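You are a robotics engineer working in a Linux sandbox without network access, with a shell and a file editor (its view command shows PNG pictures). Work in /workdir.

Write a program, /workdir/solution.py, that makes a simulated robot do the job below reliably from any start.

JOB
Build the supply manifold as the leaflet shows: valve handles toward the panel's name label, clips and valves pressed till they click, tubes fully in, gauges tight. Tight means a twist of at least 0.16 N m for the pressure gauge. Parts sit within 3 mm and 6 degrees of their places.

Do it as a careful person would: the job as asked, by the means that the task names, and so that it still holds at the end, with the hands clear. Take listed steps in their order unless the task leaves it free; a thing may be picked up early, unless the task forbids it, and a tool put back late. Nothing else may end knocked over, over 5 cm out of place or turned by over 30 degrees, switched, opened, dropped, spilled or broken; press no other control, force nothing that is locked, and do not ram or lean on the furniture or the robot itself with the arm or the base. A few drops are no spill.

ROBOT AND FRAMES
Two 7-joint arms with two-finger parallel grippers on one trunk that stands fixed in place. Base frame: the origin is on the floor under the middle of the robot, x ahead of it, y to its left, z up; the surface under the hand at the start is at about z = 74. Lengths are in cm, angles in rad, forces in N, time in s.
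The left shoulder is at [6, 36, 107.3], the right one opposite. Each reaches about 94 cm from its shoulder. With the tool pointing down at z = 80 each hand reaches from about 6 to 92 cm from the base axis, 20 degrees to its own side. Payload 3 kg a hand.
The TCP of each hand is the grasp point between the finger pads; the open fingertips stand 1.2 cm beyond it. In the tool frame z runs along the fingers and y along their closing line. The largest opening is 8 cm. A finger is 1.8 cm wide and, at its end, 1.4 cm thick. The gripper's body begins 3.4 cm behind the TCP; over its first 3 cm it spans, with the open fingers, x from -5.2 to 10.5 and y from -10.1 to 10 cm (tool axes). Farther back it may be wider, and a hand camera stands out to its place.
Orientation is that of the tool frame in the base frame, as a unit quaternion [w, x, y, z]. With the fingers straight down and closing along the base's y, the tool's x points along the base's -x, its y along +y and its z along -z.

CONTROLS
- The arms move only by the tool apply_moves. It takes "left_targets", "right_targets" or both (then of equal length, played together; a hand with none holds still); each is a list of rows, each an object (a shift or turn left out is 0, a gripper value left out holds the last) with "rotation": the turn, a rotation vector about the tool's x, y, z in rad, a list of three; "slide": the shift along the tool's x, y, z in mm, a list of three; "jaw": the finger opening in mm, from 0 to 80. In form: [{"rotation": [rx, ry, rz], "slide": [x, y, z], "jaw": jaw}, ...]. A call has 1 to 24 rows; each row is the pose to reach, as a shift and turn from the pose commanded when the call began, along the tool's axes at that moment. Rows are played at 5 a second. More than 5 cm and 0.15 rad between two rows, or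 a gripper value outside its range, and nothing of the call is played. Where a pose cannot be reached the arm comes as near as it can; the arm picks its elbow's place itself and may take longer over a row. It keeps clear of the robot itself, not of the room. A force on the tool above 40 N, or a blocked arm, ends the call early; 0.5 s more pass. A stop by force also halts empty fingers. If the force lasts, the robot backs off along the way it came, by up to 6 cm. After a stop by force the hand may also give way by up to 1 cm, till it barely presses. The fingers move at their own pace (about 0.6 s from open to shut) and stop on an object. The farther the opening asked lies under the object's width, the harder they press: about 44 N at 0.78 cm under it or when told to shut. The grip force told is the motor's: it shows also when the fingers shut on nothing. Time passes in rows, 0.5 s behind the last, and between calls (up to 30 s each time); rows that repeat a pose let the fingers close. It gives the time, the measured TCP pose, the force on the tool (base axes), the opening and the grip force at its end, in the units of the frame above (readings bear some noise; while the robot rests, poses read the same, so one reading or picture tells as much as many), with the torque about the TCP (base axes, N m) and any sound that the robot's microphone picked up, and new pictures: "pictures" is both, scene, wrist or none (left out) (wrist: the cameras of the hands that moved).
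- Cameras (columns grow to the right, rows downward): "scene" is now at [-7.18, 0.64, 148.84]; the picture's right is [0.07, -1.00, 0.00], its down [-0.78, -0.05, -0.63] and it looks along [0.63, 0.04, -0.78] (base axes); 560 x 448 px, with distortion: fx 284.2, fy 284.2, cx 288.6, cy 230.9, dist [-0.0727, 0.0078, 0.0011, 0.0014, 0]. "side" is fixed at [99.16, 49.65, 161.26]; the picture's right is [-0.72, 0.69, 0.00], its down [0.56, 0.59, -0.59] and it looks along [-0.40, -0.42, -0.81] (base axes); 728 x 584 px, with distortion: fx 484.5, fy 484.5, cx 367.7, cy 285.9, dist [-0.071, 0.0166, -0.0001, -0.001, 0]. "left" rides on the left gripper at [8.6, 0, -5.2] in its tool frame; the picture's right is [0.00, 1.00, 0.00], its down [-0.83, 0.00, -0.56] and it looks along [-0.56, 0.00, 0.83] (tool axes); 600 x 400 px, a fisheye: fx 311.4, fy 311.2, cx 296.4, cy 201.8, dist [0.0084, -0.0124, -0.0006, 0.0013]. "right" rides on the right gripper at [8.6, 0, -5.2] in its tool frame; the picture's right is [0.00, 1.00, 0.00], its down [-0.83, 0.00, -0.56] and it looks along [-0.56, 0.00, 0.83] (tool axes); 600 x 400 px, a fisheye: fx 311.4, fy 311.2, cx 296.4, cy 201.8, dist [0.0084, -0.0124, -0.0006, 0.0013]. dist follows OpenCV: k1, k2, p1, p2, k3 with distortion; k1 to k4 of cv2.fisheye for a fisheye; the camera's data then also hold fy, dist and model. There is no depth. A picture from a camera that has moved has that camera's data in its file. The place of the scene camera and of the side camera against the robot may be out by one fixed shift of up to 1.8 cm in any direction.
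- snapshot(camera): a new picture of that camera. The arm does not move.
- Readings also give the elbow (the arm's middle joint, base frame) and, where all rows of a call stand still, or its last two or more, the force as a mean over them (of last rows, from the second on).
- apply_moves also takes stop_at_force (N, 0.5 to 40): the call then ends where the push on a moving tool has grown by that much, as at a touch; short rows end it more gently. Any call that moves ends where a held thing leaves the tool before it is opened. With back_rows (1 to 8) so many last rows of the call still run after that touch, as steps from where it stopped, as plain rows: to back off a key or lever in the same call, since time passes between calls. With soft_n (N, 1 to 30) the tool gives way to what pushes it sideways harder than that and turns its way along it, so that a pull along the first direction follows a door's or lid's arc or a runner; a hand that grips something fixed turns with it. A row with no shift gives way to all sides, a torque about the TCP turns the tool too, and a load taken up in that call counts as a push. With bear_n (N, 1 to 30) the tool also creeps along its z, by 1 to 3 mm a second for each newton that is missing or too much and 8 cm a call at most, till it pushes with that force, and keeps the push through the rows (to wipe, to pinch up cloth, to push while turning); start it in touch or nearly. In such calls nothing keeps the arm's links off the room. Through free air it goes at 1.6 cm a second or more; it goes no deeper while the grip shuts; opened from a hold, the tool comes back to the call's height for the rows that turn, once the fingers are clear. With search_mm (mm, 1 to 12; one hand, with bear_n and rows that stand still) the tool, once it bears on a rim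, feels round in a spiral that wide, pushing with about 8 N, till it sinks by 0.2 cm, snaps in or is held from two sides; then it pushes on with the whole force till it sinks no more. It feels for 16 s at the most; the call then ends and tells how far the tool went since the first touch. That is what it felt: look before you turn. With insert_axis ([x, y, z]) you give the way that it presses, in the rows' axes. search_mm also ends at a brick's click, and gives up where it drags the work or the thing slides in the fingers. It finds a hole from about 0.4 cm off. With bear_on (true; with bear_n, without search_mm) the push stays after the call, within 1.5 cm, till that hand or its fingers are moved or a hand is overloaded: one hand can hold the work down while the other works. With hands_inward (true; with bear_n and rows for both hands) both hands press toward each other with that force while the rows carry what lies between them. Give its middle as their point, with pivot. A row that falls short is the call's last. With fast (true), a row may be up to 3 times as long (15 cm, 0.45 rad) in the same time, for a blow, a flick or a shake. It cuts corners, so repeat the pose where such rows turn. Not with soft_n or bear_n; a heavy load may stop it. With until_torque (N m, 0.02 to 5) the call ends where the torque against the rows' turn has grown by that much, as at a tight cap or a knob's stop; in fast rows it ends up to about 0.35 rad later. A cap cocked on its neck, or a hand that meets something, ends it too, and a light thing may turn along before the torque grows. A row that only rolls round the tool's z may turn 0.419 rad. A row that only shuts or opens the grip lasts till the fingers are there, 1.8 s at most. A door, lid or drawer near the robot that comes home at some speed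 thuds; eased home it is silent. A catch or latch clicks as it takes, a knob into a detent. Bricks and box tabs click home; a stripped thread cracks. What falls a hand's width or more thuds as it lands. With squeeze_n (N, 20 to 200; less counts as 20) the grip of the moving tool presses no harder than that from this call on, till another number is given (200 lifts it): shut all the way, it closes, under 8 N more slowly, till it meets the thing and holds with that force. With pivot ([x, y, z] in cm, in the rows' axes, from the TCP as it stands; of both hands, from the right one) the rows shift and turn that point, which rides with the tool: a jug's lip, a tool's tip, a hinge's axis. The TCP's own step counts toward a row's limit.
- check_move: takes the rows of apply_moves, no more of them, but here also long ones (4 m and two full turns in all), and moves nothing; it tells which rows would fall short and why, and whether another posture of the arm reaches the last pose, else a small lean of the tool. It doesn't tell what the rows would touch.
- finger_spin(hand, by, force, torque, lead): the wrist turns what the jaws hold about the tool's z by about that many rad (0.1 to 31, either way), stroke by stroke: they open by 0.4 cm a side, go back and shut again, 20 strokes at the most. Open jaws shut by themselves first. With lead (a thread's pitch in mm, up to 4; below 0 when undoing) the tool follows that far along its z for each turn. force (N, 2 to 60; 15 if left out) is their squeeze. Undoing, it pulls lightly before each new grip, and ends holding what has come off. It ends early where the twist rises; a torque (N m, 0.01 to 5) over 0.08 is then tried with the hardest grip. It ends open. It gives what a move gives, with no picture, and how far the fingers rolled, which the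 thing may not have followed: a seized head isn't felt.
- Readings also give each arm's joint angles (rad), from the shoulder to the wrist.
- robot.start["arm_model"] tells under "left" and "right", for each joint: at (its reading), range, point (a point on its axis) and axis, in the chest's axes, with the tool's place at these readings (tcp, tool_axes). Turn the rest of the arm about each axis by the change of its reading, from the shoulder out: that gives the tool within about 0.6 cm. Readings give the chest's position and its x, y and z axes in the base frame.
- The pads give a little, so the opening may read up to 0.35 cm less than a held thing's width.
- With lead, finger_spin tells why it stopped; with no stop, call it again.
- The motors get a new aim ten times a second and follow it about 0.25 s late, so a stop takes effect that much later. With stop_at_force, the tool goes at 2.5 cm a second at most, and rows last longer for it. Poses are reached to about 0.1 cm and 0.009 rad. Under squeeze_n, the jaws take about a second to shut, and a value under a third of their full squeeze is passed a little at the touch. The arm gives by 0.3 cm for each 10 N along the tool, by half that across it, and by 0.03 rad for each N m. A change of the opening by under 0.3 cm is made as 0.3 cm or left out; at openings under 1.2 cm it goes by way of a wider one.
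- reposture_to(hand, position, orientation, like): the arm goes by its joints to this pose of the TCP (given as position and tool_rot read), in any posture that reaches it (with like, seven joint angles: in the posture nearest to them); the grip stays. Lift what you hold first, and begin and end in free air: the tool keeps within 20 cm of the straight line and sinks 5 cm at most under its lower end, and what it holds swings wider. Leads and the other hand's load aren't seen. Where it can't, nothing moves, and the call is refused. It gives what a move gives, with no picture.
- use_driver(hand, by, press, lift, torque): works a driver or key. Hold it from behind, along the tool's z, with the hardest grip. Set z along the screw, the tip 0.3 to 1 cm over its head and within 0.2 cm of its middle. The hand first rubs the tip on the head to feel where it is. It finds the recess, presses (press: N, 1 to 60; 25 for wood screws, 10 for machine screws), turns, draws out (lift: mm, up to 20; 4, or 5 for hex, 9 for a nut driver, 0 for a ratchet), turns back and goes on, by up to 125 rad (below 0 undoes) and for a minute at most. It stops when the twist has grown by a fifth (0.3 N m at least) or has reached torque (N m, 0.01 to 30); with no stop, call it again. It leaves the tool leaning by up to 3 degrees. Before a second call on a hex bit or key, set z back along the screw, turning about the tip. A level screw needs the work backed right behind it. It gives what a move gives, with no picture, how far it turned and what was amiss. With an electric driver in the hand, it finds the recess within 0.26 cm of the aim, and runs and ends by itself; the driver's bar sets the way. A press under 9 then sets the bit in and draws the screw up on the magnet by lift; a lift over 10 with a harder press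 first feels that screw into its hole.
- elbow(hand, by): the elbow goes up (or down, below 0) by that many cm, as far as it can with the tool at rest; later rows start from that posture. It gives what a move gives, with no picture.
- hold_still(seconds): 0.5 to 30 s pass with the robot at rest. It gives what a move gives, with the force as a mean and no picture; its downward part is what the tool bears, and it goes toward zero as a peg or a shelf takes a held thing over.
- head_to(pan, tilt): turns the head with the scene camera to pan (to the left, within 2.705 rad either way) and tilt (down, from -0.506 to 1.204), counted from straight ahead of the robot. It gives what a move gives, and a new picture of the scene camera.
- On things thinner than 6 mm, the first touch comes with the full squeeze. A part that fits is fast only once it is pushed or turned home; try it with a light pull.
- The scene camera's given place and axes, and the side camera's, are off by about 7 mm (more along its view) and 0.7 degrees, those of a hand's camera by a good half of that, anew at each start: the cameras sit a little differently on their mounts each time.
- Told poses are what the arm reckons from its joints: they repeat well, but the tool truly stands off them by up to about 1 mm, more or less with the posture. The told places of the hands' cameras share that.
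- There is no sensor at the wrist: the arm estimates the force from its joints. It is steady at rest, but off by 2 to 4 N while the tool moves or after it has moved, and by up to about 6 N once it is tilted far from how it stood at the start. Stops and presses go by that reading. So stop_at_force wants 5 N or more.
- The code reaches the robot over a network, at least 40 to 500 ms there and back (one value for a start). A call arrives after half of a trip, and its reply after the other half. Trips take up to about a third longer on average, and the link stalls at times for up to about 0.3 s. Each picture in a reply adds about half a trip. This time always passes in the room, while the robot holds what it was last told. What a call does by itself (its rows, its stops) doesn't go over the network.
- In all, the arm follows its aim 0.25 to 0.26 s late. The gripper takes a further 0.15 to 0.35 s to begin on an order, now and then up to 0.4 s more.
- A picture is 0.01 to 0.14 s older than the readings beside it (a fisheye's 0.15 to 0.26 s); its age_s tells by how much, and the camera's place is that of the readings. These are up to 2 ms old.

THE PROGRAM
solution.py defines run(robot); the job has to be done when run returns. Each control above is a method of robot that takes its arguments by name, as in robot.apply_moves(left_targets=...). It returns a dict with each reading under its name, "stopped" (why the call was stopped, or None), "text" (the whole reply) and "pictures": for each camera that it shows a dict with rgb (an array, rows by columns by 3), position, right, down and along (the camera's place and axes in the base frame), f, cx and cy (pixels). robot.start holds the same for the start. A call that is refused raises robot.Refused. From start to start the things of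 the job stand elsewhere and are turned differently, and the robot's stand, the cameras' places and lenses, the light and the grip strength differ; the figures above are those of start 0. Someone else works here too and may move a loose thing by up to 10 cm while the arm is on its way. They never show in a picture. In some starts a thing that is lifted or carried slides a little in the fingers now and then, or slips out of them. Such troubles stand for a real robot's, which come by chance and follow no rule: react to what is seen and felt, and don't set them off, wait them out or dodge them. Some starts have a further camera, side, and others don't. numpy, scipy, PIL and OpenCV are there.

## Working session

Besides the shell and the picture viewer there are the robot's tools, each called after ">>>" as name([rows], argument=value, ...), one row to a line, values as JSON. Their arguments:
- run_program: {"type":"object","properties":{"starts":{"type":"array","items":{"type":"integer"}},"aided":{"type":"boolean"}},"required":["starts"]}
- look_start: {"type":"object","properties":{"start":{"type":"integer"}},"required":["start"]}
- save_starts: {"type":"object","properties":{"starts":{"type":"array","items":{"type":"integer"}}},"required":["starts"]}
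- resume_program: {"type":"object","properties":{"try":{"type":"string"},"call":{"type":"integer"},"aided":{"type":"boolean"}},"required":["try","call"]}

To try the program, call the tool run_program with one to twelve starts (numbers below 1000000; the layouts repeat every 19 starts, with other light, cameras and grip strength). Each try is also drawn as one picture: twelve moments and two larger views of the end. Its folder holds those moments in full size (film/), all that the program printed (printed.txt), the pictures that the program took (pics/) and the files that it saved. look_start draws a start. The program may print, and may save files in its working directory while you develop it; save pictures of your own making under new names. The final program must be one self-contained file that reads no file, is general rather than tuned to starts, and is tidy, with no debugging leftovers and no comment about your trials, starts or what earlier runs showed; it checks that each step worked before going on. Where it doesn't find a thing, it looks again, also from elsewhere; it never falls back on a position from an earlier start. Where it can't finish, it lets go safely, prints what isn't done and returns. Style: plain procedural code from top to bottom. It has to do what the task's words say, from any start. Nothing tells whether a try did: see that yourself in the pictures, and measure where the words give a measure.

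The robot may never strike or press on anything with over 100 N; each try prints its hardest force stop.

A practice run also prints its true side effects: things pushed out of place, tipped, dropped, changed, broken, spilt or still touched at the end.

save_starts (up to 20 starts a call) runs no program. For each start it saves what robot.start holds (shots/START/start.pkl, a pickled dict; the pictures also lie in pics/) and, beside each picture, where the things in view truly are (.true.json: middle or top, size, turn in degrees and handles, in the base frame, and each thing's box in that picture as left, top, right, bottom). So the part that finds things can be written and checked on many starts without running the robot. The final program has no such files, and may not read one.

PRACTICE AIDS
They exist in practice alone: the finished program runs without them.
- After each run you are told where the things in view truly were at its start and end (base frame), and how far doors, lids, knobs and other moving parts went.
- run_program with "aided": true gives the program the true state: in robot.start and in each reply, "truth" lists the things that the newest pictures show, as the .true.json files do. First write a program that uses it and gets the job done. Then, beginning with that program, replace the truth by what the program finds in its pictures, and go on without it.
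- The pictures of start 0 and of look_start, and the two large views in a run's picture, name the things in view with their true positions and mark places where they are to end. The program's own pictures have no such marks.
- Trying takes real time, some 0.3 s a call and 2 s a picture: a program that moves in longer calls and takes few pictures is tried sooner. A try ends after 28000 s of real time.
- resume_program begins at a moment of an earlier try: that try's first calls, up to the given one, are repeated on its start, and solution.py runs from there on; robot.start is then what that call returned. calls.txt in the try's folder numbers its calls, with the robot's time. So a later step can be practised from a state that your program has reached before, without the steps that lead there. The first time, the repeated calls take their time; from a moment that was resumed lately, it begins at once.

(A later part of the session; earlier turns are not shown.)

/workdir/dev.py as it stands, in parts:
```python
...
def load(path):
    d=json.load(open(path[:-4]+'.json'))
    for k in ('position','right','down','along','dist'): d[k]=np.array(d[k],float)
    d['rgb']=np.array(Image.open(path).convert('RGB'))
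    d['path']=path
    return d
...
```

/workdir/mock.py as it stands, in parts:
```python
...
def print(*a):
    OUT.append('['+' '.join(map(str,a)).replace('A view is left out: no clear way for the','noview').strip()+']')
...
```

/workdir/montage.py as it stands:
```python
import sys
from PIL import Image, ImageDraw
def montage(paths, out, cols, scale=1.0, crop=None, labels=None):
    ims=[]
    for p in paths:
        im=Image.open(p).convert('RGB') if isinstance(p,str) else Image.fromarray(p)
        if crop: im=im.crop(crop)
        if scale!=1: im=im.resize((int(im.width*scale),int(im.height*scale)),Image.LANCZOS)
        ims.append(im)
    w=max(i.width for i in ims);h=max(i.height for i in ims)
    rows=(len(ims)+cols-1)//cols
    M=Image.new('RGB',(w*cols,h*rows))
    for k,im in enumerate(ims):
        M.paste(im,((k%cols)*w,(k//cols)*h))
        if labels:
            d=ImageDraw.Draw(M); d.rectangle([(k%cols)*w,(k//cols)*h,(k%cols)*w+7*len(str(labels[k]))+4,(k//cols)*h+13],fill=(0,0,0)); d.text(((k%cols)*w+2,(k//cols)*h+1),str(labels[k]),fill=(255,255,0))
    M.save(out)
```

>>> run_program(starts=[620,621,622,623,624,625,626,627,628,629,630,631], aided=false)

```text
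start 620: the program ran to its end; ended at 2839 s after 1337 calls; force stops 0; side effects: none; picture: runs/031_start620/film.png
truly, at the start (base frame, cm): manifold panel middle [62.1, -0.6, 77.4], turned 179.0 degrees; red ended header middle [61.0, 48.1, 77.5], turned 1.0 degrees; red tube middle [50.8, 35.1, 78.6], turned -89.0 degrees; red tube middle [57.8, 35.2, 78.6], turned -87.0 degrees; red tube middle [64.8, 35.4, 78.6], turned -89.0 degrees; blue ended header middle [62.0, -36.8, 77.5], turned 0.0 degrees; blue tube middle [51.5, -24.0, 78.6], turned -90.0 degrees; blue tube middle [58.5, -24.0, 78.6], turned -90.0 degrees; blue tube middle [65.5, -24.0, 78.6], turned -90.0 degrees; red handled valve middle [48.8, 30.8, 76.1], turned 168.0 degrees; red handled valve middle [70.7, 40.2, 76.2], turned -77.0 degrees; red handled valve middle [57.9, 38.3, 76.1], turned -112.0 degrees; pressure gauge middle [84.0, 34.1, 76.1], turned -140.0 degrees; bracket clip middle [55.4, 22.5, 74.6], turned 103.0 degrees; bracket clip middle [65.4, 30.2, 75.5], turned -89.0 degrees; blue handled valve middle [46.1, -29.3, 75.8], turned 168.0 degrees
truly, at the end (base frame, cm): manifold panel middle [62.1, -0.6, 77.4], turned 179.0 degrees; red ended header middle [62.0, -5.6, 79.4], turned 179.0 degrees; red tube middle [64.9, -5.7, 88.0], turned -8.0 degrees; red tube middle [70.3, -5.7, 88.0], turned -86.0 degrees; red tube middle [59.5, -5.6, 88.0], turned -112.0 degrees; blue ended header middle [62.2, 3.2, 79.4], turned 179.0 degrees; blue tube middle [70.5, 3.0, 88.0], turned -158.0 degrees; blue tube middle [65.1, 3.1, 88.0], turned 156.0 degrees; blue tube middle [59.8, 3.2, 88.0], turned -25.0 degrees; red handled valve middle [59.6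, -4.9, 83.3], turned 179.0 degrees; red handled valve middle [65.0, -5.0, 83.2], turned 178.0 degrees; red handled valve middle [70.4, -5.1, 83.2], turned 178.0 degrees; pressure gauge middle [54.2, 3.3, 82.3], turned 65.0 degrees; bracket clip middle [74.2, -5.9, 80.4], turned -1.0 degrees; bracket clip middle [49.8, -5.4, 80.4], turned -1.0 degrees; blue handled valve middle [65.2, 3.8, 83.3], turned 179.0 degrees
Setback: the valve does not click, so it has to be turned over
Setback: the right hand did not get to its aim (stopped in row 20 (right hand): the held thing left the tool; the commanded pose is now the measured one)
Setback: a tube is no longer where it was
Setback: a tube is no longer where it was
Setback: a tube is no longer where it was
Setback: a tube is no longer where it was
Setback: a tube is no longer where it was
Setback: a tube is no longer where it was
Setback: a tube is no longer where it was
Setback: a tube is no longer where it was
Setback: a tube is no longer where it was
Setback: a tube is no longer where it was
Setback: a tube is no longer where it was
Setback: a tube is no longer where it was
Setback: a tube is no longer where it was
Setback: a tube is no longer where it was
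The manifold is built.

start 621: the program ran to its end; ended at 1961 s after 970 calls; force stops 0; side effects: none; picture: runs/031_start621/film.png
truly, at the start (base frame, cm): manifold panel middle [65.7, 7.6, 77.4], turned 179.0 degrees; red ended header middle [73.5, 47.7, 77.5], turned -4.0 degrees; red tube middle [56.5, 32.0, 78.6], turned -90.0 degrees; red tube middle [63.5, 32.0, 78.6], turned -90.0 degrees; red tube middle [70.5, 32.0, 78.6], turned -90.0 degrees; blue ended header middle [63.1, -40.0, 77.5], turned 161.0 degrees; blue tube middle [55.4, -26.4, 78.6], turned -88.0 degrees; blue tube middle [62.4, -26.1, 78.6], turned -88.0 degrees; blue tube middle [69.4, -25.8, 78.6], turned -88.0 degrees; red handled valve middle [83.8, 39.4, 75.5], turned -1.0 degrees; red handled valve middle [77.1, 32.2, 76.1], turned -30.0 degrees; red handled valve middle [69.2, 37.3, 76.3], turned -114.0 degrees; pressure gauge middle [85.3, 15.1, 76.1], turned 18.0 degrees; bracket clip middle [63.7, 23.4, 75.3], turned -71.0 degrees; bracket clip middle [50.6, 34.9, 75.1], turned 148.0 degrees; blue handled valve middle [55.1, -32.5, 77.8], turned -88.0 degrees
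truly, at the end (base frame, cm): manifold panel middle [65.7, 7.6, 77.4], turned 179.0 degrees; red ended header middle [65.5, 2.6, 79.4], turned 179.0 degrees; red tube middle [73.9, 2.4, 88.0], turned -153.0 degrees; red tube middle [68.4, 2.5, 88.0], turned -113.0 degrees; red tube middle [63.1, 2.7, 88.0], turned -114.0 degrees; blue ended header middle [65.7, 11.3, 79.4], turned 179.0 degrees; blue tube middle [74.1, 11.1, 88.0], turned 178.0 degrees; blue tube middle [68.7, 11.2, 88.0], turned -142.0 degrees; blue tube middle [63.3, 11.3, 88.0], turned -14.0 degrees; red handled valve middle [73.9, 3.0, 83.3], turned 179.0 degrees; red handled valve middle [63.1, 3.3, 83.2], turned 180.0 degrees; red handled valve middle [68.5, 3.2, 83.2], turned 178.0 degrees; pressure gauge middle [57.5, 2.8, 82.3], turned 88.0 degrees; bracket clip middle [78.0, 11.1, 80.4], turned -2.0 degrees; bracket clip middle [53.6, 11.6, 80.4], turned -2.0 degrees; blue handled valve middle [68.7, 11.9, 83.3], turned 178.0 degrees
Setback: the left hand did not get to its aim (stopped in row 9 (left hand): the held thing left the tool; the commanded pose is now the measured one)
Setback: the clip does not click, so it has to be turned over
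Setback: the left hand did not get to its aim (stopped in row 14 (left hand): the held thing left the tool; the commanded pose is now the measured one)
The manifold is built.

start 622: the program ran to its end; ended at 1842 s after 869 calls; force stops 0; side effects: none; picture: runs/031_start622/film.png
truly, at the start (base frame, cm): manifold panel middle [61.7, -6.7, 77.4], turned 4.0 degrees; red ended header middle [60.1, 28.8, 77.5], turned 2.0 degrees; red tube middle [50.0, 15.6, 78.6], turned -88.0 degrees; red tube middle [57.0, 15.8, 78.6], turned -88.0 degrees; red tube middle [64.0, 16.1, 78.6], turned -88.0 degrees; blue ended header middle [62.0, -51.8, 77.5], turned 0.0 degrees; blue tube middle [51.5, -39.0, 78.6], turned -90.0 degrees; blue tube middle [58.5, -39.0, 78.6], turned -90.0 degrees; blue tube middle [65.5, -39.0, 78.6], turned -90.0 degrees; red handled valve middle [45.3, 20.7, 76.1], turned -101.0 degrees; red handled valve middle [56.1, 21.8, 77.8], turned -88.0 degrees; red handled valve middle [69.3, 12.5, 76.1], turned 151.0 degrees; pressure gauge middle [47.8, 8.4, 77.0], turned 142.0 degrees; bracket clip middle [75.2, 10.2, 75.5], turned -12.0 degrees; bracket clip middle [61.1, 8.4, 75.5], turned -129.0 degrees; blue handled valve middle [65.4, -32.2, 76.1], turned 36.0 degrees
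truly, at the end (base frame, cm): manifold panel middle [61.7, -6.7, 77.4], turned 4.0 degrees; red ended header middle [61.4, -1.7, 79.4], turned 4.0 degrees; red tube middle [58.4, -1.9, 88.0], turned 57.0 degrees; red tube middle [63.8, -1.6, 88.0], turned 98.0 degrees; red tube middle [53.0, -2.3, 88.0], turned 73.0 degrees; blue ended header middle [61.9, -10.4, 79.4], turned 4.0 degrees; blue tube middle [53.4, -11.0, 88.0], turned 112.0 degrees; blue tube middle [58.8, -10.7, 88.0], turned -64.0 degrees; blue tube middle [64.3, -10.3, 88.0], turned -37.0 degrees; red handled valve middle [53.1, -2.9, 83.2], turned 5.0 degrees; red handled valve middle [63.9, -2.2, 83.2], turned 4.0 degrees; red handled valve middle [58.5, -2.6, 83.2], turned 3.0 degrees; pressure gauge middle [69.9, -9.9, 82.3], turned -180.0 degrees; bracket clip middle [73.6, -0.9, 80.4], turned 4.0 degrees; bracket clip middle [74.1, -9.7, 80.4], turned -176.0 degrees; blue handled valve middle [58.9, -11.3, 83.3], turned 3.0 degrees
Setback: the left hand did not get to its aim (stopped in row 8 (left hand): the force on the tool changed by as much as was asked; the commanded pose now lies on the row's line, as far along as the tool got)
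The manifold is built.

start 623: the program ran to its end; ended at 2369 s after 1024 calls; force stops 0; side effects: none; picture: runs/031_start623/film.png
truly, at the start (base frame, cm): manifold panel middle [51.2, -13.2, 77.4], turned 175.0 degrees; red ended header middle [53.3, 36.9, 77.5], turned -9.0 degrees; red tube middle [40.8, 26.0, 78.6], turned -99.0 degrees; red tube middle [47.7, 24.9, 78.6], turned -99.0 degrees; red tube middle [54.6, 23.7, 78.6], turned -99.0 degrees; blue ended header middle [52.6, -48.3, 77.5], turned 1.0 degrees; blue tube middle [41.9, -35.7, 78.6], turned -89.0 degrees; blue tube middle [48.9, -35.6, 78.6], turned -89.0 degrees; blue tube middle [55.9, -35.5, 78.6], turned -89.0 degrees; red handled valve middle [39.6, 32.5, 76.3], turned -55.0 degrees; red handled valve middle [37.4, 21.5, 76.1], turned -160.0 degrees; red handled valve middle [67.7, 25.5, 75.4], turned 176.0 degrees; pressure gauge middle [63.4, 19.0, 77.0], turned 12.0 degrees; bracket clip middle [45.7, 19.5, 75.5], turned -145.0 degrees; bracket clip middle [60.9, 28.3, 75.5], turned 1.0 degrees; blue handled valve middle [36.8, -41.5, 75.4], turned -4.0 degrees
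truly, at the end (base frame, cm): manifold panel middle [51.2, -13.2, 77.4], turned 175.0 degrees; red ended header middle [50.6, -18.2, 79.4], turned 175.0 degrees; red tube middle [59.0, -18.9, 88.0], turned 28.0 degrees; red tube middle [53.6, -18.4, 88.0], turned -141.0 degrees; red tube middle [48.2, -18.0, 88.0], turned -9.0 degrees; blue ended header middle [51.4, -9.4, 79.4], turned 175.0 degrees; blue tube middle [54.4, -9.6, 88.0], turned 166.0 degrees; blue tube middle [59.8, -10.1, 88.0], turned 80.0 degrees; blue tube middle [49.0, -9.2, 88.0], turned 123.0 degrees; red handled valve middle [53.7, -17.8, 83.2], turned 175.0 degrees; red handled valve middle [48.3, -17.3, 83.2], turned 174.0 degrees; red handled valve middle [59.1, -18.3, 83.3], turned 176.0 degrees; pressure gauge middle [42.7, -17.4, 82.3], turned -114.0 degrees; bracket clip middle [39.4, -8.3, 80.4], turned 175.0 degrees; bracket clip middle [38.6, -17.1, 80.4], turned 175.0 degrees; blue handled valve middle [59.8, -9.4, 83.3], turned 176.0 degrees
Setback: the left hand did not get to its aim (stopped in row 3 (left hand): the held thing left the tool; the commanded pose is now the measured one)
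Setback: the left hand did not get to its aim (stopped in row 16 (left hand): the held thing left the tool; the commanded pose is now the measured one)
Setback: the right hand did not get to its aim (stopped in row 9 (right hand): the force on the tool changed by as much as was asked; the commanded pose now lies on the row's line, as far along as the tool got)
Setback: the left hand did not get to its aim (stopped in row 12 (left hand): the force on the tool changed by as much as was asked; the commanded pose now lies on the row's line, as far along as the tool got)
The manifold is built.

start 624: the program ran to its end; ended at 1674 s after 803 calls; force stops 0; side effects: none; picture: runs/031_start624/film.png
truly, at the start (base frame, cm): manifold panel middle [66.5, 9.6, 77.4], turned -92.0 degrees; red ended header middle [60.5, 54.3, 77.4], turned 172.0 degrees; red tube middle [51.8, 37.4, 78.6], turned -89.0 degrees; red tube middle [58.8, 37.5, 78.6], turned -89.0 degrees; red tube middle [65.8, 37.6, 78.6], turned -89.0 degrees; blue ended header middle [55.6, -35.3, 77.5], turned 172.0 degrees; blue tube middle [51.2, -19.6, 78.6], turned -87.0 degrees; blue tube middle [58.2, -19.2, 78.6], turned -87.0 degrees; blue tube middle [65.2, -18.9, 78.6], turned -87.0 degrees; red handled valve middle [68.2, 46.4, 76.1], turned -86.0 degrees; red handled valve middle [76.3, 37.9, 76.1], turned 174.0 degrees; red handled valve middle [47.5, 38.0, 76.1], turned -102.0 degrees; pressure gauge middle [76.1, 44.9, 77.0], turned 62.0 degrees; bracket clip middle [49.5, 27.9, 74.6], turned 79.0 degrees; bracket clip middle [69.2, 30.1, 75.5], turned 75.0 degrees; blue handled valve middle [56.0, -26.8, 76.1], turned -132.0 degrees
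truly, at the end (base frame, cm): manifold panel middle [66.3, 9.5, 77.4], turned -93.0 degrees; red ended header middle [71.3, 9.4, 79.4], turned -93.0 degrees; red tube middle [71.7, 17.8, 88.0], turned 100.0 degrees; red tube middle [71.4, 12.5, 88.0], turned -177.0 degrees; red tube middle [71.2, 7.1, 88.0], turned 141.0 degrees; blue ended header middle [62.5, 9.6, 79.4], turned -93.0 degrees; blue tube middle [62.6, 12.6, 88.0], turned 141.0 degrees; blue tube middle [62.8, 18.1, 88.0], turned 156.0 degrees; blue tube middle [62.4, 7.2, 88.0], turned -69.0 degrees; red handled valve middle [70.5, 7.1, 83.3], turned -93.0 degrees; red handled valve middle [70.8, 12.4, 83.2], turned -92.0 degrees; red handled valve middle [71.0, 17.8, 83.2], turned -92.0 degrees; pressure gauge middle [70.9, 1.4, 82.3], turned 48.0 degrees; bracket clip middle [63.1, 21.9, 80.4], turned -93.0 degrees; bracket clip middle [71.9, 21.5, 80.4], turned 88.0 degrees; blue handled valve middle [62.2, 18.1, 83.3], turned -93.0 degrees
The manifold is built.

start 625: the program ran to its end; ended at 1916 s after 892 calls; force stops 0; side effects: none; picture: runs/031_start625/film.png
truly, at the start (base frame, cm): manifold panel middle [49.0, 2.7, 77.4], turned -89.0 degrees; red ended header middle [47.7, 46.3, 77.5], turned 175.0 degrees; red tube middle [37.8, 37.0, 78.6], turned -95.0 degrees; red tube middle [44.8, 36.4, 78.6], turned -95.0 degrees; red tube middle [51.7, 35.8, 78.6], turned -95.0 degrees; blue ended header middle [46.3, -39.7, 77.5], turned -3.0 degrees; blue tube middle [36.6, -26.3, 78.6], turned -93.0 degrees; blue tube middle [43.5, -26.7, 78.6], turned -93.0 degrees; blue tube middle [50.5, -27.1, 78.6], turned -93.0 degrees; red handled valve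 middle [48.3, 53.4, 75.4], turned -83.0 degrees; red handled valve middle [47.6, 41.5, 76.3], turned 179.0 degrees; red handled valve middle [33.8, 37.1, 76.1], turned 64.0 degrees; pressure gauge middle [59.2, 36.4, 77.0], turned -78.0 degrees; bracket clip middle [43.2, 28.6, 75.5], turned 102.0 degrees; bracket clip middle [56.6, 29.9, 75.5], turned -59.0 degrees; blue handled valve middle [31.0, -24.5, 75.4], turned -9.0 degrees
truly, at the end (base frame, cm): manifold panel middle [49.0, 2.7, 77.4], turned -89.0 degrees; red ended header middle [54.0, 2.6, 79.4], turned -89.0 degrees; red tube middle [54.0, 5.7, 88.0], turned -29.0 degrees; red tube middle [54.0, 0.2, 88.0], turned 178.0 degrees; red tube middle [53.9, 11.0, 88.0], turned 109.0 degrees; blue ended header middle [45.2, 2.6, 79.4], turned -89.0 degrees; blue tube middle [45.1, 5.7, 88.0], turned 60.0 degrees; blue tube middle [45.1, 11.1, 88.0], turned -57.0 degrees; blue tube middle [45.2, 0.2, 88.0], turned 65.0 degrees; red handled valve middle [53.3, 5.7, 83.3], turned -91.0 degrees; red handled valve middle [53.3, 11.0, 83.3], turned -89.0 degrees; red handled valve middle [53.4, 0.3, 83.2], turned -91.0 degrees; pressure gauge middle [45.3, -5.4, 82.3], turned 162.0 degrees; bracket clip middle [53.9, 14.9, 80.4], turned 91.0 degrees; bracket clip middle [54.2, -9.5, 80.4], turned -89.0 degrees; blue handled valve middle [44.4, 11.0, 83.3], turned -88.0 degrees
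The manifold is built.

start 626: the program ran to its end; ended at 2089 s after 1034 calls; force stops 0; side effects: none; picture: runs/031_start626/film.png
truly, at the start (base frame, cm): manifold panel middle [56.1, -1.0, 77.4], turned -8.0 degrees; red ended header middle [56.9, 47.1, 77.3], turned -12.0 degrees; red tube middle [48.2, 30.3, 78.6], turned -94.0 degrees; red tube middle [55.2, 29.8, 78.6], turned -94.0 degrees; red tube middle [62.1, 29.3, 78.6], turned -94.0 degrees; blue ended header middle [55.8, -39.8, 77.5], turned -2.0 degrees; blue tube middle [45.7, -26.7, 78.6], turned -92.0 degrees; blue tube middle [52.7, -26.9, 78.6], turned -92.0 degrees; blue tube middle [59.7, -27.1, 78.6], turned -92.0 degrees; red handled valve middle [53.7, 37.9, 76.3], turned -75.0 degrees; red handled valve middle [54.8, 24.4, 76.1], turned -50.0 degrees; red handled valve middle [62.0, 35.3, 77.8], turned -94.0 degrees; pressure gauge middle [70.0, 33.2, 77.0], turned -94.0 degrees; bracket clip middle [69.4, 22.9, 75.5], turned -84.0 degrees; bracket clip middle [41.8, 30.1, 74.9], turned -178.0 degrees; blue handled valve middle [40.6, -19.1, 75.4], turned -27.0 degrees
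truly, at the end (base frame, cm): manifold panel middle [56.1, -1.0, 77.4], turned -8.0 degrees; red ended header middle [56.7, 4.0, 79.4], turned -8.0 degrees; red tube middle [48.3, 5.1, 88.0], turned -148.0 degrees; red tube middle [53.7, 4.4, 88.0], turned -50.0 degrees; red tube middle [59.0, 3.7, 88.0], turned -95.0 degrees; blue ended header middle [55.6, -4.8, 79.4], turned -8.0 degrees; blue tube middle [47.3, -3.6, 88.0], turned 30.0 degrees; blue tube middle [52.7, -4.4, 88.0], turned -65.0 degrees; blue tube middle [58.0, -5.1, 88.0], turned 91.0 degrees; red handled valve middle [53.6, 3.8, 83.3], turned -7.0 degrees; red handled valve middle [48.3, 4.5, 83.2], turned -8.0 degrees; red handled valve middle [59.0, 3.0, 83.2], turned -7.0 degrees; pressure gauge middle [64.6, 3.0, 82.3], turned -98.0 degrees; bracket clip middle [43.5, -3.1, 80.4], turned -8.0 degrees; bracket clip middle [67.7, -6.4, 80.4], turned -8.0 degrees; blue handled valve middle [52.6, -5.0, 83.3], turned -7.0 degrees
Setback: the clip does not click, so it has to be turned over
Setback: the left hand did not get to its aim (stopped in row 8 (left hand): the held thing left the tool; the commanded pose is now the measured one)
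Setback: the right hand did not get to its aim (stopped in row 7 (right hand): the held thing left the tool; the commanded pose is now the measured one)
Setback: a part had to be pushed clear before the tube could be taken
The manifold is built.

start 627: the program ran to its end; ended at 2136 s after 1012 calls; force stops 0; side effects: none; picture: runs/031_start627/film.png
truly, at the start (base frame, cm): manifold panel middle [55.8, -1.1, 77.4], turned 20.0 degrees; red ended header middle [67.4, 47.7, 75.5], turned -3.0 degrees; red tube middle [46.5, 27.0, 78.6], turned -90.0 degrees; red tube middle [53.5, 27.0, 78.6], turned -90.0 degrees; red tube middle [60.5, 27.0, 78.6], turned -90.0 degrees; blue ended header middle [57.0, -41.8, 77.5], turned 0.0 degrees; blue tube middle [46.5, -29.0, 78.6], turned -90.0 degrees; blue tube middle [53.5, -29.0, 78.6], turned -90.0 degrees; blue tube middle [60.5, -29.0, 78.6], turned -90.0 degrees; red handled valve middle [46.9, 42.5, 76.1], turned -149.0 degrees; red handled valve middle [73.1, 35.5, 75.4], turned 150.0 degrees; red handled valve middle [65.5, 31.5, 76.2], turned 22.0 degrees; pressure gauge middle [48.7, 21.0, 77.0], turned -16.0 degrees; bracket clip middle [73.4, 23.9, 75.1], turned 155.0 degrees; bracket clip middle [64.7, 23.7, 75.5], turned -170.0 degrees; blue handled valve middle [40.3, -20.0, 75.2], turned 150.0 degrees
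truly, at the end (base frame, cm): manifold panel middle [55.8, -1.2, 77.4], turned 20.0 degrees; red ended header middle [54.0, 3.5, 79.4], turned 20.0 degrees; red tube middle [46.1, 0.7, 88.0], turned 177.0 degrees; red tube middle [51.2, 2.5, 88.0], turned 74.0 degrees; red tube middle [56.3, 4.3, 88.0], turned 57.0 degrees; blue ended header middle [57.0, -4.7, 79.4], turned 20.0 degrees; blue tube middle [49.1, -7.6, 88.0], turned 171.0 degrees; blue tube middle [59.2, -3.9, 88.0], turned 146.0 degrees; blue tube middle [54.1, -5.7, 88.0], turned 127.0 degrees; red handled valve middle [56.5, 3.7, 83.2], turned 19.0 degrees; red handled valve middle [46.3, 0.0, 83.2], turned 20.0 degrees; red handled valve middle [51.4, 1.9, 83.2], turned 19.0 degrees; pressure gauge middle [64.5, -2.0, 82.3], turned 37.0 degrees; bracket clip middle [45.6, -8.8, 80.4], turned -160.0 degrees; bracket clip middle [65.6, 7.7, 80.4], turned -161.0 degrees; blue handled valve middle [54.4, -6.3, 83.3], turned 19.0 degrees
Setback: the right hand did not get to its aim (stopped in row 10 (right hand): the force on the tool changed by as much as was asked; the commanded pose now lies on the row's line, as far along as the tool got)
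Setback: the right hand did not get to its aim (stopped in row 9 (right hand): the force on the tool changed by as much as was asked; the commanded pose now lies on the row's line, as far along as the tool got)
Setback: the left hand did not get to its aim (stopped in row 11 (left hand): the held thing left the tool; the commanded pose is now the measured one)
The manifold is built.

start 628: the program ran to its end; ended at 2061 s after 925 calls; force stops 0; side effects: none; picture: runs/031_start628/film.png
truly, at the start (base frame, cm): manifold panel middle [56.9, -2.8, 77.4], turned 5.0 degrees; red ended header middle [55.2, 42.8, 77.5], turned 148.0 degrees; red tube middle [46.3, 29.8, 78.6], turned -103.0 degrees; red tube middle [53.1, 28.2, 78.6], turned -103.0 degrees; red tube middle [59.9, 26.6, 78.6], turned -103.0 degrees; blue ended header middle [54.1, -42.9, 77.5], turned -8.0 degrees; blue tube middle [45.4, -28.7, 78.6], turned -98.0 degrees; blue tube middle [52.4, -29.7, 78.6], turned -98.0 degrees; blue tube middle [59.3, -30.7, 78.6], turned -98.0 degrees; red handled valve middle [42.2, 36.5, 75.4], turned -116.0 degrees; red handled valve middle [43.9, 21.9, 75.8], turned -87.0 degrees; red handled valve middle [57.2, 20.6, 76.1], turned 1.0 degrees; pressure gauge middle [63.0, 30.7, 77.0], turned 76.0 degrees; bracket clip middle [72.3, 30.4, 75.5], turned -147.0 degrees; bracket clip middle [64.3, 19.5, 75.5], turned -27.0 degrees; blue handled valve middle [49.6, -23.1, 76.1], turned -19.0 degrees
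truly, at the end (base frame, cm): manifold panel middle [56.8, -2.8, 77.4], turned 5.0 degrees; red ended header middle [56.3, 2.1, 79.4], turned 5.0 degrees; red tube middle [47.9, 1.4, 88.0], turned 24.0 degrees; red tube middle [53.3, 1.9, 88.0], turned -157.0 degrees; red tube middle [58.7, 2.3, 88.0], turned -48.0 degrees; blue ended header middle [57.2, -6.6, 79.4], turned 5.0 degrees; blue tube middle [48.8, -7.4, 88.0], turned -74.0 degrees; blue tube middle [54.2, -6.9, 88.0], turned -64.0 degrees; blue tube middle [59.5, -6.5, 88.0], turned 168.0 degrees; red handled valve middle [48.0, 0.7, 83.3], turned 5.0 degrees; red handled valve middle [58.8, 1.7, 83.2], turned 5.0 degrees; red handled valve middle [53.4, 1.2, 83.2], turned 5.0 degrees; pressure gauge middle [64.3, 2.8, 82.3], turned 39.0 degrees; bracket clip middle [68.5, 3.3, 80.4], turned -175.0 degrees; bracket clip middle [44.2, 1.1, 80.4], turned 5.0 degrees; blue handled valve middle [48.9, -8.0, 83.3], turned 4.0 degrees
Setback: the clip does not click, so it has to be turned over
Setback: the right hand did not get to its aim (stopped in row 4 (right hand): the held thing left the tool; the commanded pose is now the measured one)
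Setback: the left hand did not get to its aim (stopped in row 8 (left hand): the held thing left the tool; the commanded pose is now the measured one)
The manifold is built.

start 629: the program ran to its end; ended at 1929 s after 811 calls; force stops 1, the hardest at 42 N; side effects: none; picture: runs/031_start629/film.png
truly, at the start (base frame, cm): manifold panel middle [56.6, -6.7, 77.4], turned -87.0 degrees; red ended header middle [55.9, 40.4, 77.0], turned 176.0 degrees; red tube middle [41.0, 21.6, 78.6], turned -89.0 degrees; red tube middle [48.0, 21.7, 78.6], turned -89.0 degrees; red tube middle [55.0, 21.8, 78.6], turned -89.0 degrees; blue ended header middle [52.1, -46.5, 77.5], turned 1.0 degrees; blue tube middle [41.4, -33.8, 78.6], turned -89.0 degrees; blue tube middle [48.4, -33.7, 78.6], turned -89.0 degrees; blue tube middle [55.4, -33.6, 78.6], turned -89.0 degrees; red handled valve middle [36.1, 26.4, 75.8], turned -165.0 degrees; red handled valve middle [58.6, 20.0, 76.1], turned 88.0 degrees; red handled valve middle [55.1, 30.6, 76.1], turned -159.0 degrees; pressure gauge middle [66.0, 19.6, 77.0], turned 115.0 degrees; bracket clip middle [41.0, 14.3, 75.5], turned -120.0 degrees; bracket clip middle [60.2, 14.4, 75.5], turned 85.0 degrees; blue handled valve middle [40.7, -23.0, 75.2], turned 99.0 degrees
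truly, at the end (base frame, cm): manifold panel middle [56.6, -6.8, 77.4], turned -87.0 degrees; red ended header middle [61.6, -6.6, 79.4], turned -87.0 degrees; red tube middle [61.4, -3.6, 88.0], turned -53.0 degrees; red tube middle [61.2, 1.9, 88.0], turned -112.0 degrees; red tube middle [61.8, -8.9, 88.0], turned 177.0 degrees; blue ended header middle [52.9, -6.9, 79.4], turned -87.0 degrees; blue tube middle [52.4, 1.4, 88.0], turned 39.0 degrees; blue tube middle [52.7, -3.9, 88.0], turned -65.0 degrees; blue tube middle [53.0, -9.3, 88.0], turned 93.0 degrees; red handled valve middle [61.1, -9.0, 83.2], turned -87.0 degrees; red handled valve middle [60.5, 1.8, 83.2], turned -88.0 degrees; red handled valve middle [60.8, -3.6, 83.2], turned -90.0 degrees; pressure gauge middle [53.2, -14.9, 82.3], turned 118.0 degrees; bracket clip middle [62.3, -18.7, 80.4], turned -87.0 degrees; bracket clip middle [61.0, 5.7, 80.4], turned 93.0 degrees; blue handled valve middle [51.8, 1.5, 83.3], turned -88.0 degrees
The manifold is built.

start 630: the program ran to its end; ended at 2260 s after 1036 calls; force stops 0; side effects: none; picture: runs/031_start630/film.png
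truly, at the start (base frame, cm): manifold panel middle [58.1, 3.0, 77.4], turned -90.0 degrees; red ended header middle [59.7, 47.3, 77.5], turned 8.0 degrees; red tube middle [46.2, 34.7, 78.6], turned -94.0 degrees; red tube middle [53.2, 34.2, 78.6], turned -94.0 degrees; red tube middle [60.2, 33.7, 78.6], turned -94.0 degrees; blue ended header middle [57.0, -36.8, 77.5], turned 0.0 degrees; blue tube middle [46.5, -24.0, 78.6], turned -90.0 degrees; blue tube middle [53.5, -24.0, 78.6], turned -90.0 degrees; blue tube middle [60.5, -24.0, 78.6], turned -90.0 degrees; red handled valve middle [40.7, 34.7, 75.4], turned 16.0 degrees; red handled valve middle [53.0, 40.2, 77.8], turned -94.0 degrees; red handled valve middle [60.0, 39.7, 77.8], turned -94.0 degrees; pressure gauge middle [71.7, 38.1, 77.0], turned 85.0 degrees; bracket clip middle [46.5, 26.0, 75.3], turned 144.0 degrees; bracket clip middle [68.5, 30.1, 75.5], turned 120.0 degrees; blue handled valve middle [42.4, -30.8, 76.1], turned -72.0 degrees
truly, at the end (base frame, cm): manifold panel middle [58.1, 3.0, 77.4], turned -90.0 degrees; red ended header middle [63.1, 3.0, 79.4], turned -90.0 degrees; red tube middle [63.1, 0.6, 88.0], turned 152.0 degrees; red tube middle [63.1, 11.4, 88.0], turned -85.0 degrees; red tube middle [63.1, 6.0, 88.0], turned -46.0 degrees; blue ended header middle [54.3, 3.0, 79.4], turned -90.0 degrees; blue tube middle [54.2, 11.4, 88.0], turned 2.0 degrees; blue tube middle [54.3, 6.0, 88.0], turned 142.0 degrees; blue tube middle [54.3, 0.6, 88.0], turned -129.0 degrees; red handled valve middle [62.5, 5.9, 83.2], turned -89.0 degrees; red handled valve middle [62.5, 0.5, 83.2], turned -90.0 degrees; red handled valve middle [62.5, 11.4, 83.3], turned -90.0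 degrees; pressure gauge middle [54.3, -5.0, 82.3], turned -90.0 degrees; bracket clip middle [54.4, -9.2, 80.4], turned 90.0 degrees; bracket clip middle [63.1, 15.2, 80.4], turned 90.0 degrees; blue handled valve middle [53.6, 11.4, 83.3], turned -90.0 degrees
Setback: the right hand did not get to its aim (stopped in row 17 (right hand): the held thing left the tool; the commanded pose is now the measured one)
Setback: the left hand did not get to its aim (stopped in row 4 (left hand): the held thing left the tool; the commanded pose is now the measured one)
Setback: the left hand did not get to its aim (stopped in row 9 (left hand): the force on the tool changed by as much as was asked; the commanded pose now lies on the row's line, as far along as the tool got)
Setback: the left hand did not get to its aim (stopped in row 9 (left hand): the force on the tool changed by as much as was asked; the commanded pose now lies on the row's line, as far along as the tool got)
Setback: the left hand did not get to its aim (stopped in row 5 (left hand): the held thing left the tool; the commanded pose is now the measured one)
The manifold is built.

start 631: the program ran to its end; ended at 1818 s after 817 calls; force stops 0; side effects: none; picture: runs/031_start631/film.png
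truly, at the start (base frame, cm): manifold panel middle [67.9, 7.0, 77.4], turned 173.0 degrees; red ended header middle [68.4, 44.5, 77.5], turned -2.0 degrees; red tube middle [57.4, 32.1, 78.6], turned -92.0 degrees; red tube middle [64.4, 31.8, 78.6], turned -92.0 degrees; red tube middle [71.4, 31.6, 78.6], turned -92.0 degrees; blue ended header middle [66.4, -35.9, 77.5], turned 0.0 degrees; blue tube middle [55.8, -23.2, 78.6], turned -90.0 degrees; blue tube middle [62.8, -23.1, 78.6], turned -90.0 degrees; blue tube middle [69.8, -23.1, 78.6], turned -90.0 degrees; red handled valve middle [65.1, 49.7, 75.6], turned 26.0 degrees; red handled valve middle [81.1, 25.7, 76.1], turned 117.0 degrees; red handled valve middle [67.6, 38.8, 76.1], turned 7.0 degrees; pressure gauge middle [76.5, 33.9, 77.0], turned -125.0 degrees; bracket clip middle [59.4, 23.4, 75.4], turned 28.0 degrees; bracket clip middle [52.0, 36.0, 75.3], turned -82.0 degrees; blue handled valve middle [66.0, -14.2, 76.0], turned 77.0 degrees
truly, at the end (base frame, cm): manifold panel middle [67.9, 7.0, 77.4], turned 173.0 degrees; red ended header middle [67.2, 2.1, 79.4], turned 174.0 degrees; red tube middle [75.6, 1.2, 88.0], turned 89.0 degrees; red tube middle [70.2, 1.8, 88.0], turned -74.0 degrees; red tube middle [64.8, 2.4, 88.0], turned -105.0 degrees; blue ended header middle [68.2, 10.9, 79.4], turned 173.0 degrees; blue tube middle [65.8, 11.2, 88.0], turned -64.0 degrees; blue tube middle [71.3, 10.5, 88.0], turned 74.0 degrees; blue tube middle [76.5, 9.9, 88.0], turned -2.0 degrees; red handled valve middle [70.3, 2.4, 83.3], turned 173.0 degrees; red handled valve middle [75.6, 1.8, 83.2], turned 174.0 degrees; red handled valve middle [64.9, 3.0, 83.2], turned 174.0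 degrees; pressure gauge middle [59.3, 3.0, 82.3], turned 65.0 degrees; bracket clip middle [55.2, 3.5, 80.4], turned -7.0 degrees; bracket clip middle [56.2, 12.2, 80.4], turned 173.0 degrees; blue handled valve middle [76.7, 10.6, 83.3], turned 173.0 degrees
The manifold is built.
```

```bash
cd /workdir; ls runs/031_start620 runs/031_start620/film; python3 -c "
from PIL import Image
print(Image.open('runs/031_start620/film.png').size)"; cat trace.py | head -40; cat callsof.py | head -30; tail -3 runs/031_start620/calls.txt | cut -c1-200
```

```text
runs/031_start620:
calls.txt
film
film.png
pics
printed.txt
solution.py

runs/031_start620/film:
00_0s.png
01_45s.png
02_104s.png
03_220s.png
04_343s.png
05_590s.png
06_976s.png
07_1201s.png
08_1483s.png
09_1824s.png
10_2364s.png
11_2839s.png
(1280, 1000)
"""python3 trace.py RUNDIR [lo hi]: tool poses from the pictures' camera data"""
import sys,glob,json,numpy as np,os
d='/workdir/runs/'+sys.argv[1]
lo,hi=(int(sys.argv[2]),int(sys.argv[3])) if len(sys.argv)>2 else (0,99999)
fs=sorted(glob.glob(d+'/pics/*.json'),key=lambda f:int(os.path.basename(f).split('_')[0]))
for f in fs:
    n,c=os.path.basename(f)[:-5].split('_')[:2]; n=int(n)
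    if not lo<=n<=hi or c not in('left','right'): continue
    j=json.load(open(f)); r,dn,al,p=(np.array(j[k]) for k in('right','down','along','position'))
    x=-0.83*dn-0.56*al; z=-0.56*dn+0.83*al; t=p-8.6*x+5.2*z
    print(n,c,np.round(t,1),'z',np.round(z,2),'y',np.round(r,2))
"""python3 callsof.py RUNDIR lo hi: the calls round picture numbers"""
import sys,glob,os
d='/workdir/runs/'+sys.argv[1]; lo,hi=int(sys.argv[2]),int(sys.argv[3])
ns=sorted({int(os.path.basename(f).split('_')[0]) for f in glob.glob(d+'/pics/*.json')})[1:]
L=[l.split() for l in open(d+'/calls.txt')]
k=0;on=False;prev=0
for l in L:
    tag=''
    if l[3] in('snapshot','head_to'):
        tag=f'pic {ns[k]}'; on=lo<=ns[k]<hi or ns[k]==hi and 'last'; k+=1
    if on: print(l[0],l[1],f'+{float(l[1])-prev:.1f}',l[3],tag)
    if on=='last': break
    prev=float(l[1])
1335 2832.3 s apply_moves
1336 2835.7 s apply_moves
1337 2839.1 s apply_moves
```

View /workdir/runs/031_start620/film.png

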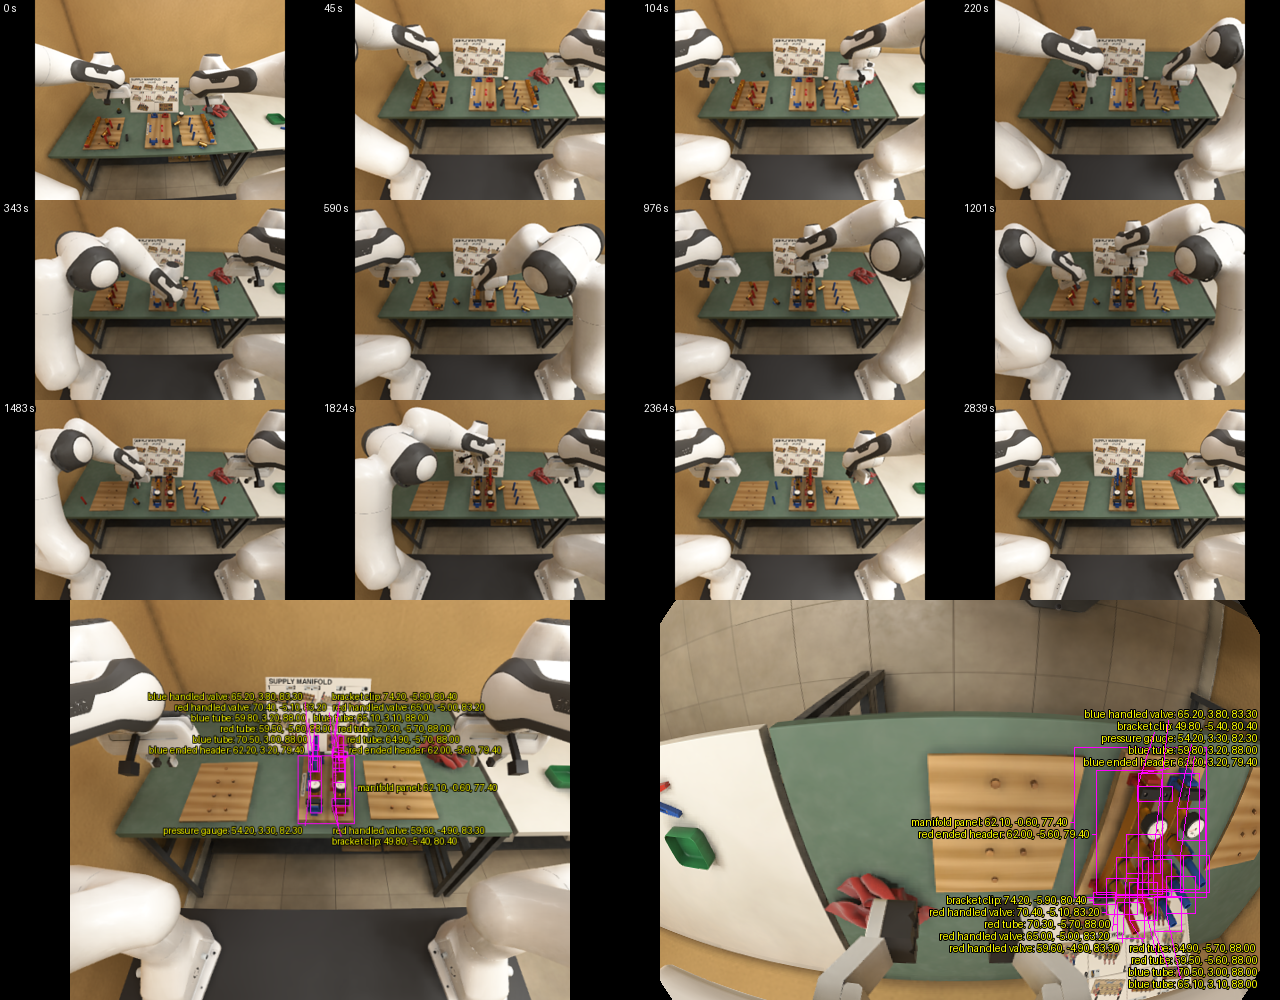

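```bash
cd /workdir && cat mv2.py | head -20; python3 - <<'EOF'
import glob,json,os,numpy as np
d='/workdir/runs/031_start620'
ns=sorted({int(os.path.basename(f).split('_')[0]) for f in glob.glob(d+'/pics/*.json')})[1:]
L=[l.split() for l in open(d+'/calls.txt')]
k=0;out=[]
for l in L:
    if l[3] in('snapshot','head_to'):
        n=ns[k];k+=1
        if float(l[1])>1780 and float(l[1])<2520:
            f=glob.glob(d+f'/pics/{n:03d}_*.json')[0]; j=json.load(open(f)); r,dn,al,p=(np.array(j[q]) for q in('right','down','along','position'))
            x=-0.83*dn-0.56*al; z=-0.56*dn+0.83*al; t=p-8.6*x+5.2*z; a=p+al*(76-p[2])/al[2]
            out.append(f"{l[0]}/{float(l[1]):.0f}s p{n}{f.split('_')[-1][0]} t{np.round(t).astype(int).tolist()} a{np.round(a[:2]).astype(int).tolist()}".replace(', ',','))
for i in range(0,len(out),3): print(' | '.join(out[i:i+3]))
EOF
```

```text
import sys,glob,os
from montage import *
import numpy as np
# usage: mv2.py rundir cols scale lo-hi ...
run='runs/'+sys.argv[1]; cols=int(sys.argv[2]); sc=float(sys.argv[3]); fs=[]
for a in sys.argv[4:]:
    lo,hi=(map(int,a.split('-')) if '-' in a else (int(a),int(a)))
    for k in range(lo,hi+1): fs+=[f for f in sorted(glob.glob(f'{run}/pics/{k:03d}_*.png')) if 'side' not in f and 'scene' not in f]
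ims=[np.array(Image.open(f).convert('RGB'))[::-1,::-1].copy() for f in fs]
montage(ims,'v/a.png',cols,sc,labels=[os.path.basename(f) for f in fs])
802/1792s p862l t[69,14,93] a[63,37] | 807/1803s p867l t[65,3,90] a[60,-6] | 809/1806s p869l t[65,3,88] a[61,-3]
817/1816s p877l t[65,3,85] a[63,-1] | 820/1821s p880l t[66,4,90] a[60,-4] | 821/1821s p881l t[66,4,90] a[60,-4]
823/1824s p884l t[65,4,96] a[66,0] | 825/1828s p886l t[66,3,96] a[62,2] | 827/1854s p888r t[59,-24,95] a[65,-19]
829/1856s p890r t[59,-24,85] a[59,-23] | 834/1866s p895r t[59,-24,85] a[59,-23] | 839/1889s p900r t[53,20,84] a[53,20]
844/1897s p905r t[52,20,84] a[53,20] | 847/1921s p909r t[67,-23,95] a[68,-23] | 849/1923s p911r t[67,-23,85] a[65,-24]
854/1933s p916r t[66,-24,85] a[64,-24] | 858/1947s p920r t[67,20,84] a[69,21] | 861/1954s p923l t[73,30,95] a[63,13]
864/1959s p926l t[64,37,99] a[69,13] | 871/1974s p933r t[67,19,84] a[68,20] | 873/1982s p935r t[67,-16,91] a[66,-11]
875/1984s p937r t[67,-16,81] a[69,-18] | 880/1994s p942r t[68,-16,81] a[69,-18] | 882/1999s p944r t[66,-20,81] a[67,-19]
888/2010s p950r t[68,-19,81] a[68,-19] | 892/2020s p954r t[63,-21,91] a[64,-22] | 894/2023s p957r t[63,-21,81] a[60,-22]
896/2027s p959r t[48,-18,96] a[52,-24] | 898/2030s p961r t[44,-24,96] a[51,-24] | 900/2033s p963r t[48,-30,96] a[51,-24]
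903/2038s p966r t[55,-31,96] a[52,-24] | 906/2043s p969r t[59,-25,96] a[52,-24] | 910/2052s p973r t[53,-24,101] a[52,-24]
912/2057s p975r t[63,-21,91] a[64,-22] | 914/2059s p977r t[63,-21,81] a[60,-22] | 916/2063s p979r t[48,-18,96] a[51,-24]
918/2066s p981r t[44,-24,96] a[52,-24] | 920/2069s p983r t[48,-30,96] a[51,-24] | 923/2074s p986r t[55,-31,96] a[52,-24]
926/2079s p989r t[59,-25,96] a[52,-24] | 930/2088s p993r t[53,-24,101] a[51,-24] | 932/2093s p995r t[63,-21,91] a[64,-22]
934/2095s p997r t[63,-21,81] a[60,-22] | 936/2099s p999r t[48,-18,96] a[51,-24] | 938/2102s p1001r t[44,-24,96] a[52,-24]
940/2105s p1003r t[48,-30,96] a[52,-24] | 943/2110s p1006r t[55,-31,96] a[52,-24] | 946/2115s p1009r t[59,-25,96] a[52,-24]
950/2124s p1013r t[53,-24,101] a[52,-24] | 952/2129s p1015r t[63,-21,91] a[64,-22] | 954/2131s p1018r t[63,-21,81] a[61,-22]
956/2135s p1020r t[48,-18,96] a[51,-24] | 958/2138s p1022r t[44,-24,96] a[52,-24] | 960/2142s p1024r t[47,-30,96] a[51,-24]
963/2146s p1027r t[55,-31,96] a[52,-24] | 966/2151s p1030r t[59,-25,96] a[52,-24] | 970/2160s p1034r t[53,-24,101] a[51,-24]
972/2165s p1036r t[63,-21,91] a[64,-22] | 974/2167s p1038r t[63,-21,81] a[60,-22] | 977/2172s p1041r t[48,-18,96] a[51,-24]
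979/2176s p1043r t[44,-24,96] a[52,-24] | 981/2179s p1045r t[48,-30,96] a[52,-24] | 984/2184s p1048r t[55,-31,96] a[51,-24]
987/2188s p1051r t[59,-25,96] a[52,-24] | 991/2198s p1055r t[53,-24,101] a[51,-24] | 993/2202s p1057r t[63,-21,91] a[64,-22]
995/2204s p1059r t[63,-21,81] a[60,-22] | 997/2209s p1061r t[48,-18,96] a[51,-24] | 999/2212s p1063r t[44,-24,96] a[51,-24]
1001/2215s p1065r t[47,-30,96] a[51,-24] | 1004/2220s p1068r t[55,-31,96] a[52,-24] | 1007/2225s p1071r t[59,-25,96] a[52,-24]
1011/2234s p1075r t[53,-24,101] a[51,-24] | 1013/2238s p1077r t[63,-21,91] a[64,-22] | 1015/2240s p1079r t[63,-21,81] a[60,-22]
1017/2245s p1082r t[48,-18,96] a[52,-24] | 1019/2248s p1084r t[44,-24,96] a[51,-24] | 1021/2251s p1086r t[48,-30,96] a[51,-24]
1024/2256s p1089r t[55,-31,96] a[52,-24] | 1027/2261s p1092r t[59,-25,96] a[52,-24] | 1031/2270s p1096r t[53,-24,101] a[51,-24]
1033/2275s p1098r t[63,-21,91] a[64,-22] | 1035/2277s p1100r t[63,-21,81] a[60,-22] | 1037/2281s p1102r t[48,-18,96] a[52,-24]
1039/2284s p1104r t[44,-24,96] a[51,-24] | 1041/2287s p1106r t[48,-30,96] a[52,-24] | 1044/2292s p1109r t[55,-31,96] a[52,-24]
1047/2297s p1112r t[59,-25,96] a[52,-24] | 1051/2306s p1116r t[53,-24,101] a[51,-24] | 1053/2311s p1118r t[63,-21,91] a[64,-22]
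1055/2313s p1120r t[63,-21,81] a[61,-22] | 1057/2317s p1122r t[47,-18,96] a[51,-24] | 1059/2321s p1124r t[44,-24,96] a[51,-24]
1061/2324s p1126r t[48,-30,96] a[51,-24] | 1064/2328s p1129r t[55,-31,96] a[52,-24] | 1067/2333s p1132r t[59,-25,96] a[51,-24]
1071/2342s p1136r t[53,-24,101] a[51,-24] | 1073/2347s p1138r t[63,-21,91] a[64,-22] | 1075/2349s p1140r t[63,-21,81] a[60,-22]
1077/2353s p1142r t[48,-18,96] a[52,-24] | 1079/2356s p1144r t[44,-24,96] a[51,-24] | 1081/2360s p1146r t[48,-30,96] a[51,-24]
1084/2365s p1150r t[55,-31,96] a[52,-24] | 1087/2369s p1153r t[59,-25,96] a[52,-24] | 1091/2379s p1157r t[53,-24,101] a[51,-24]
1093/2383s p1159r t[63,-21,91] a[64,-22] | 1095/2386s p1161r t[63,-21,81] a[60,-22] | 1097/2390s p1163r t[48,-18,96] a[52,-24]
1099/2393s p1165r t[44,-24,96] a[51,-24] | 1101/2396s p1167r t[48,-30,96] a[52,-24] | 1103/2399s p1169r t[55,-31,96] a[51,-24]
1105/2403s p1171r t[59,-25,96] a[52,-24] | 1109/2412s p1175r t[53,-24,101] a[52,-24] | 1111/2417s p1177r t[63,-21,91] a[64,-22]
1113/2419s p1179r t[63,-21,81] a[61,-22] | 1115/2423s p1181r t[48,-18,96] a[52,-24] | 1117/2426s p1183r t[44,-24,96] a[51,-24]
1119/2430s p1185r t[48,-30,96] a[51,-24] | 1121/2433s p1187r t[55,-31,96] a[52,-24] | 1123/2436s p1189r t[59,-25,96] a[52,-24]
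1127/2445s p1193r t[53,-24,101] a[52,-24] | 1129/2450s p1195r t[63,-21,91] a[64,-22] | 1131/2452s p1197r t[63,-21,81] a[60,-22]
1133/2456s p1199r t[48,-18,96] a[52,-24] | 1135/2459s p1201r t[44,-24,96] a[51,-24] | 1137/2462s p1203r t[48,-30,96] a[52,-24]
1140/2467s p1206r t[55,-31,96] a[52,-24] | 1143/2472s p1209r t[59,-25,96] a[52,-24] | 1147/2481s p1213r t[53,-24,101] a[52,-24]
1149/2486s p1215r t[63,-21,91] a[64,-22] | 1151/2488s p1217r t[63,-21,81] a[60,-22] | 1153/2492s p1220r t[48,-18,96] a[52,-24]
1155/2495s p1222r t[44,-24,96] a[51,-24] | 1157/2498s p1224r t[48,-30,96] a[52,-24] | 1160/2503s p1227r t[55,-31,96] a[52,-24]
1163/2508s p1230r t[59,-25,96] a[52,-24] | 1167/2517s p1234r t[53,-24,101] a[52,-24]
```

```bash
cd /workdir && python3 mv2.py 031_start620 2 1.0 954 957 959 1237-1241
```

```text
(no output)
```

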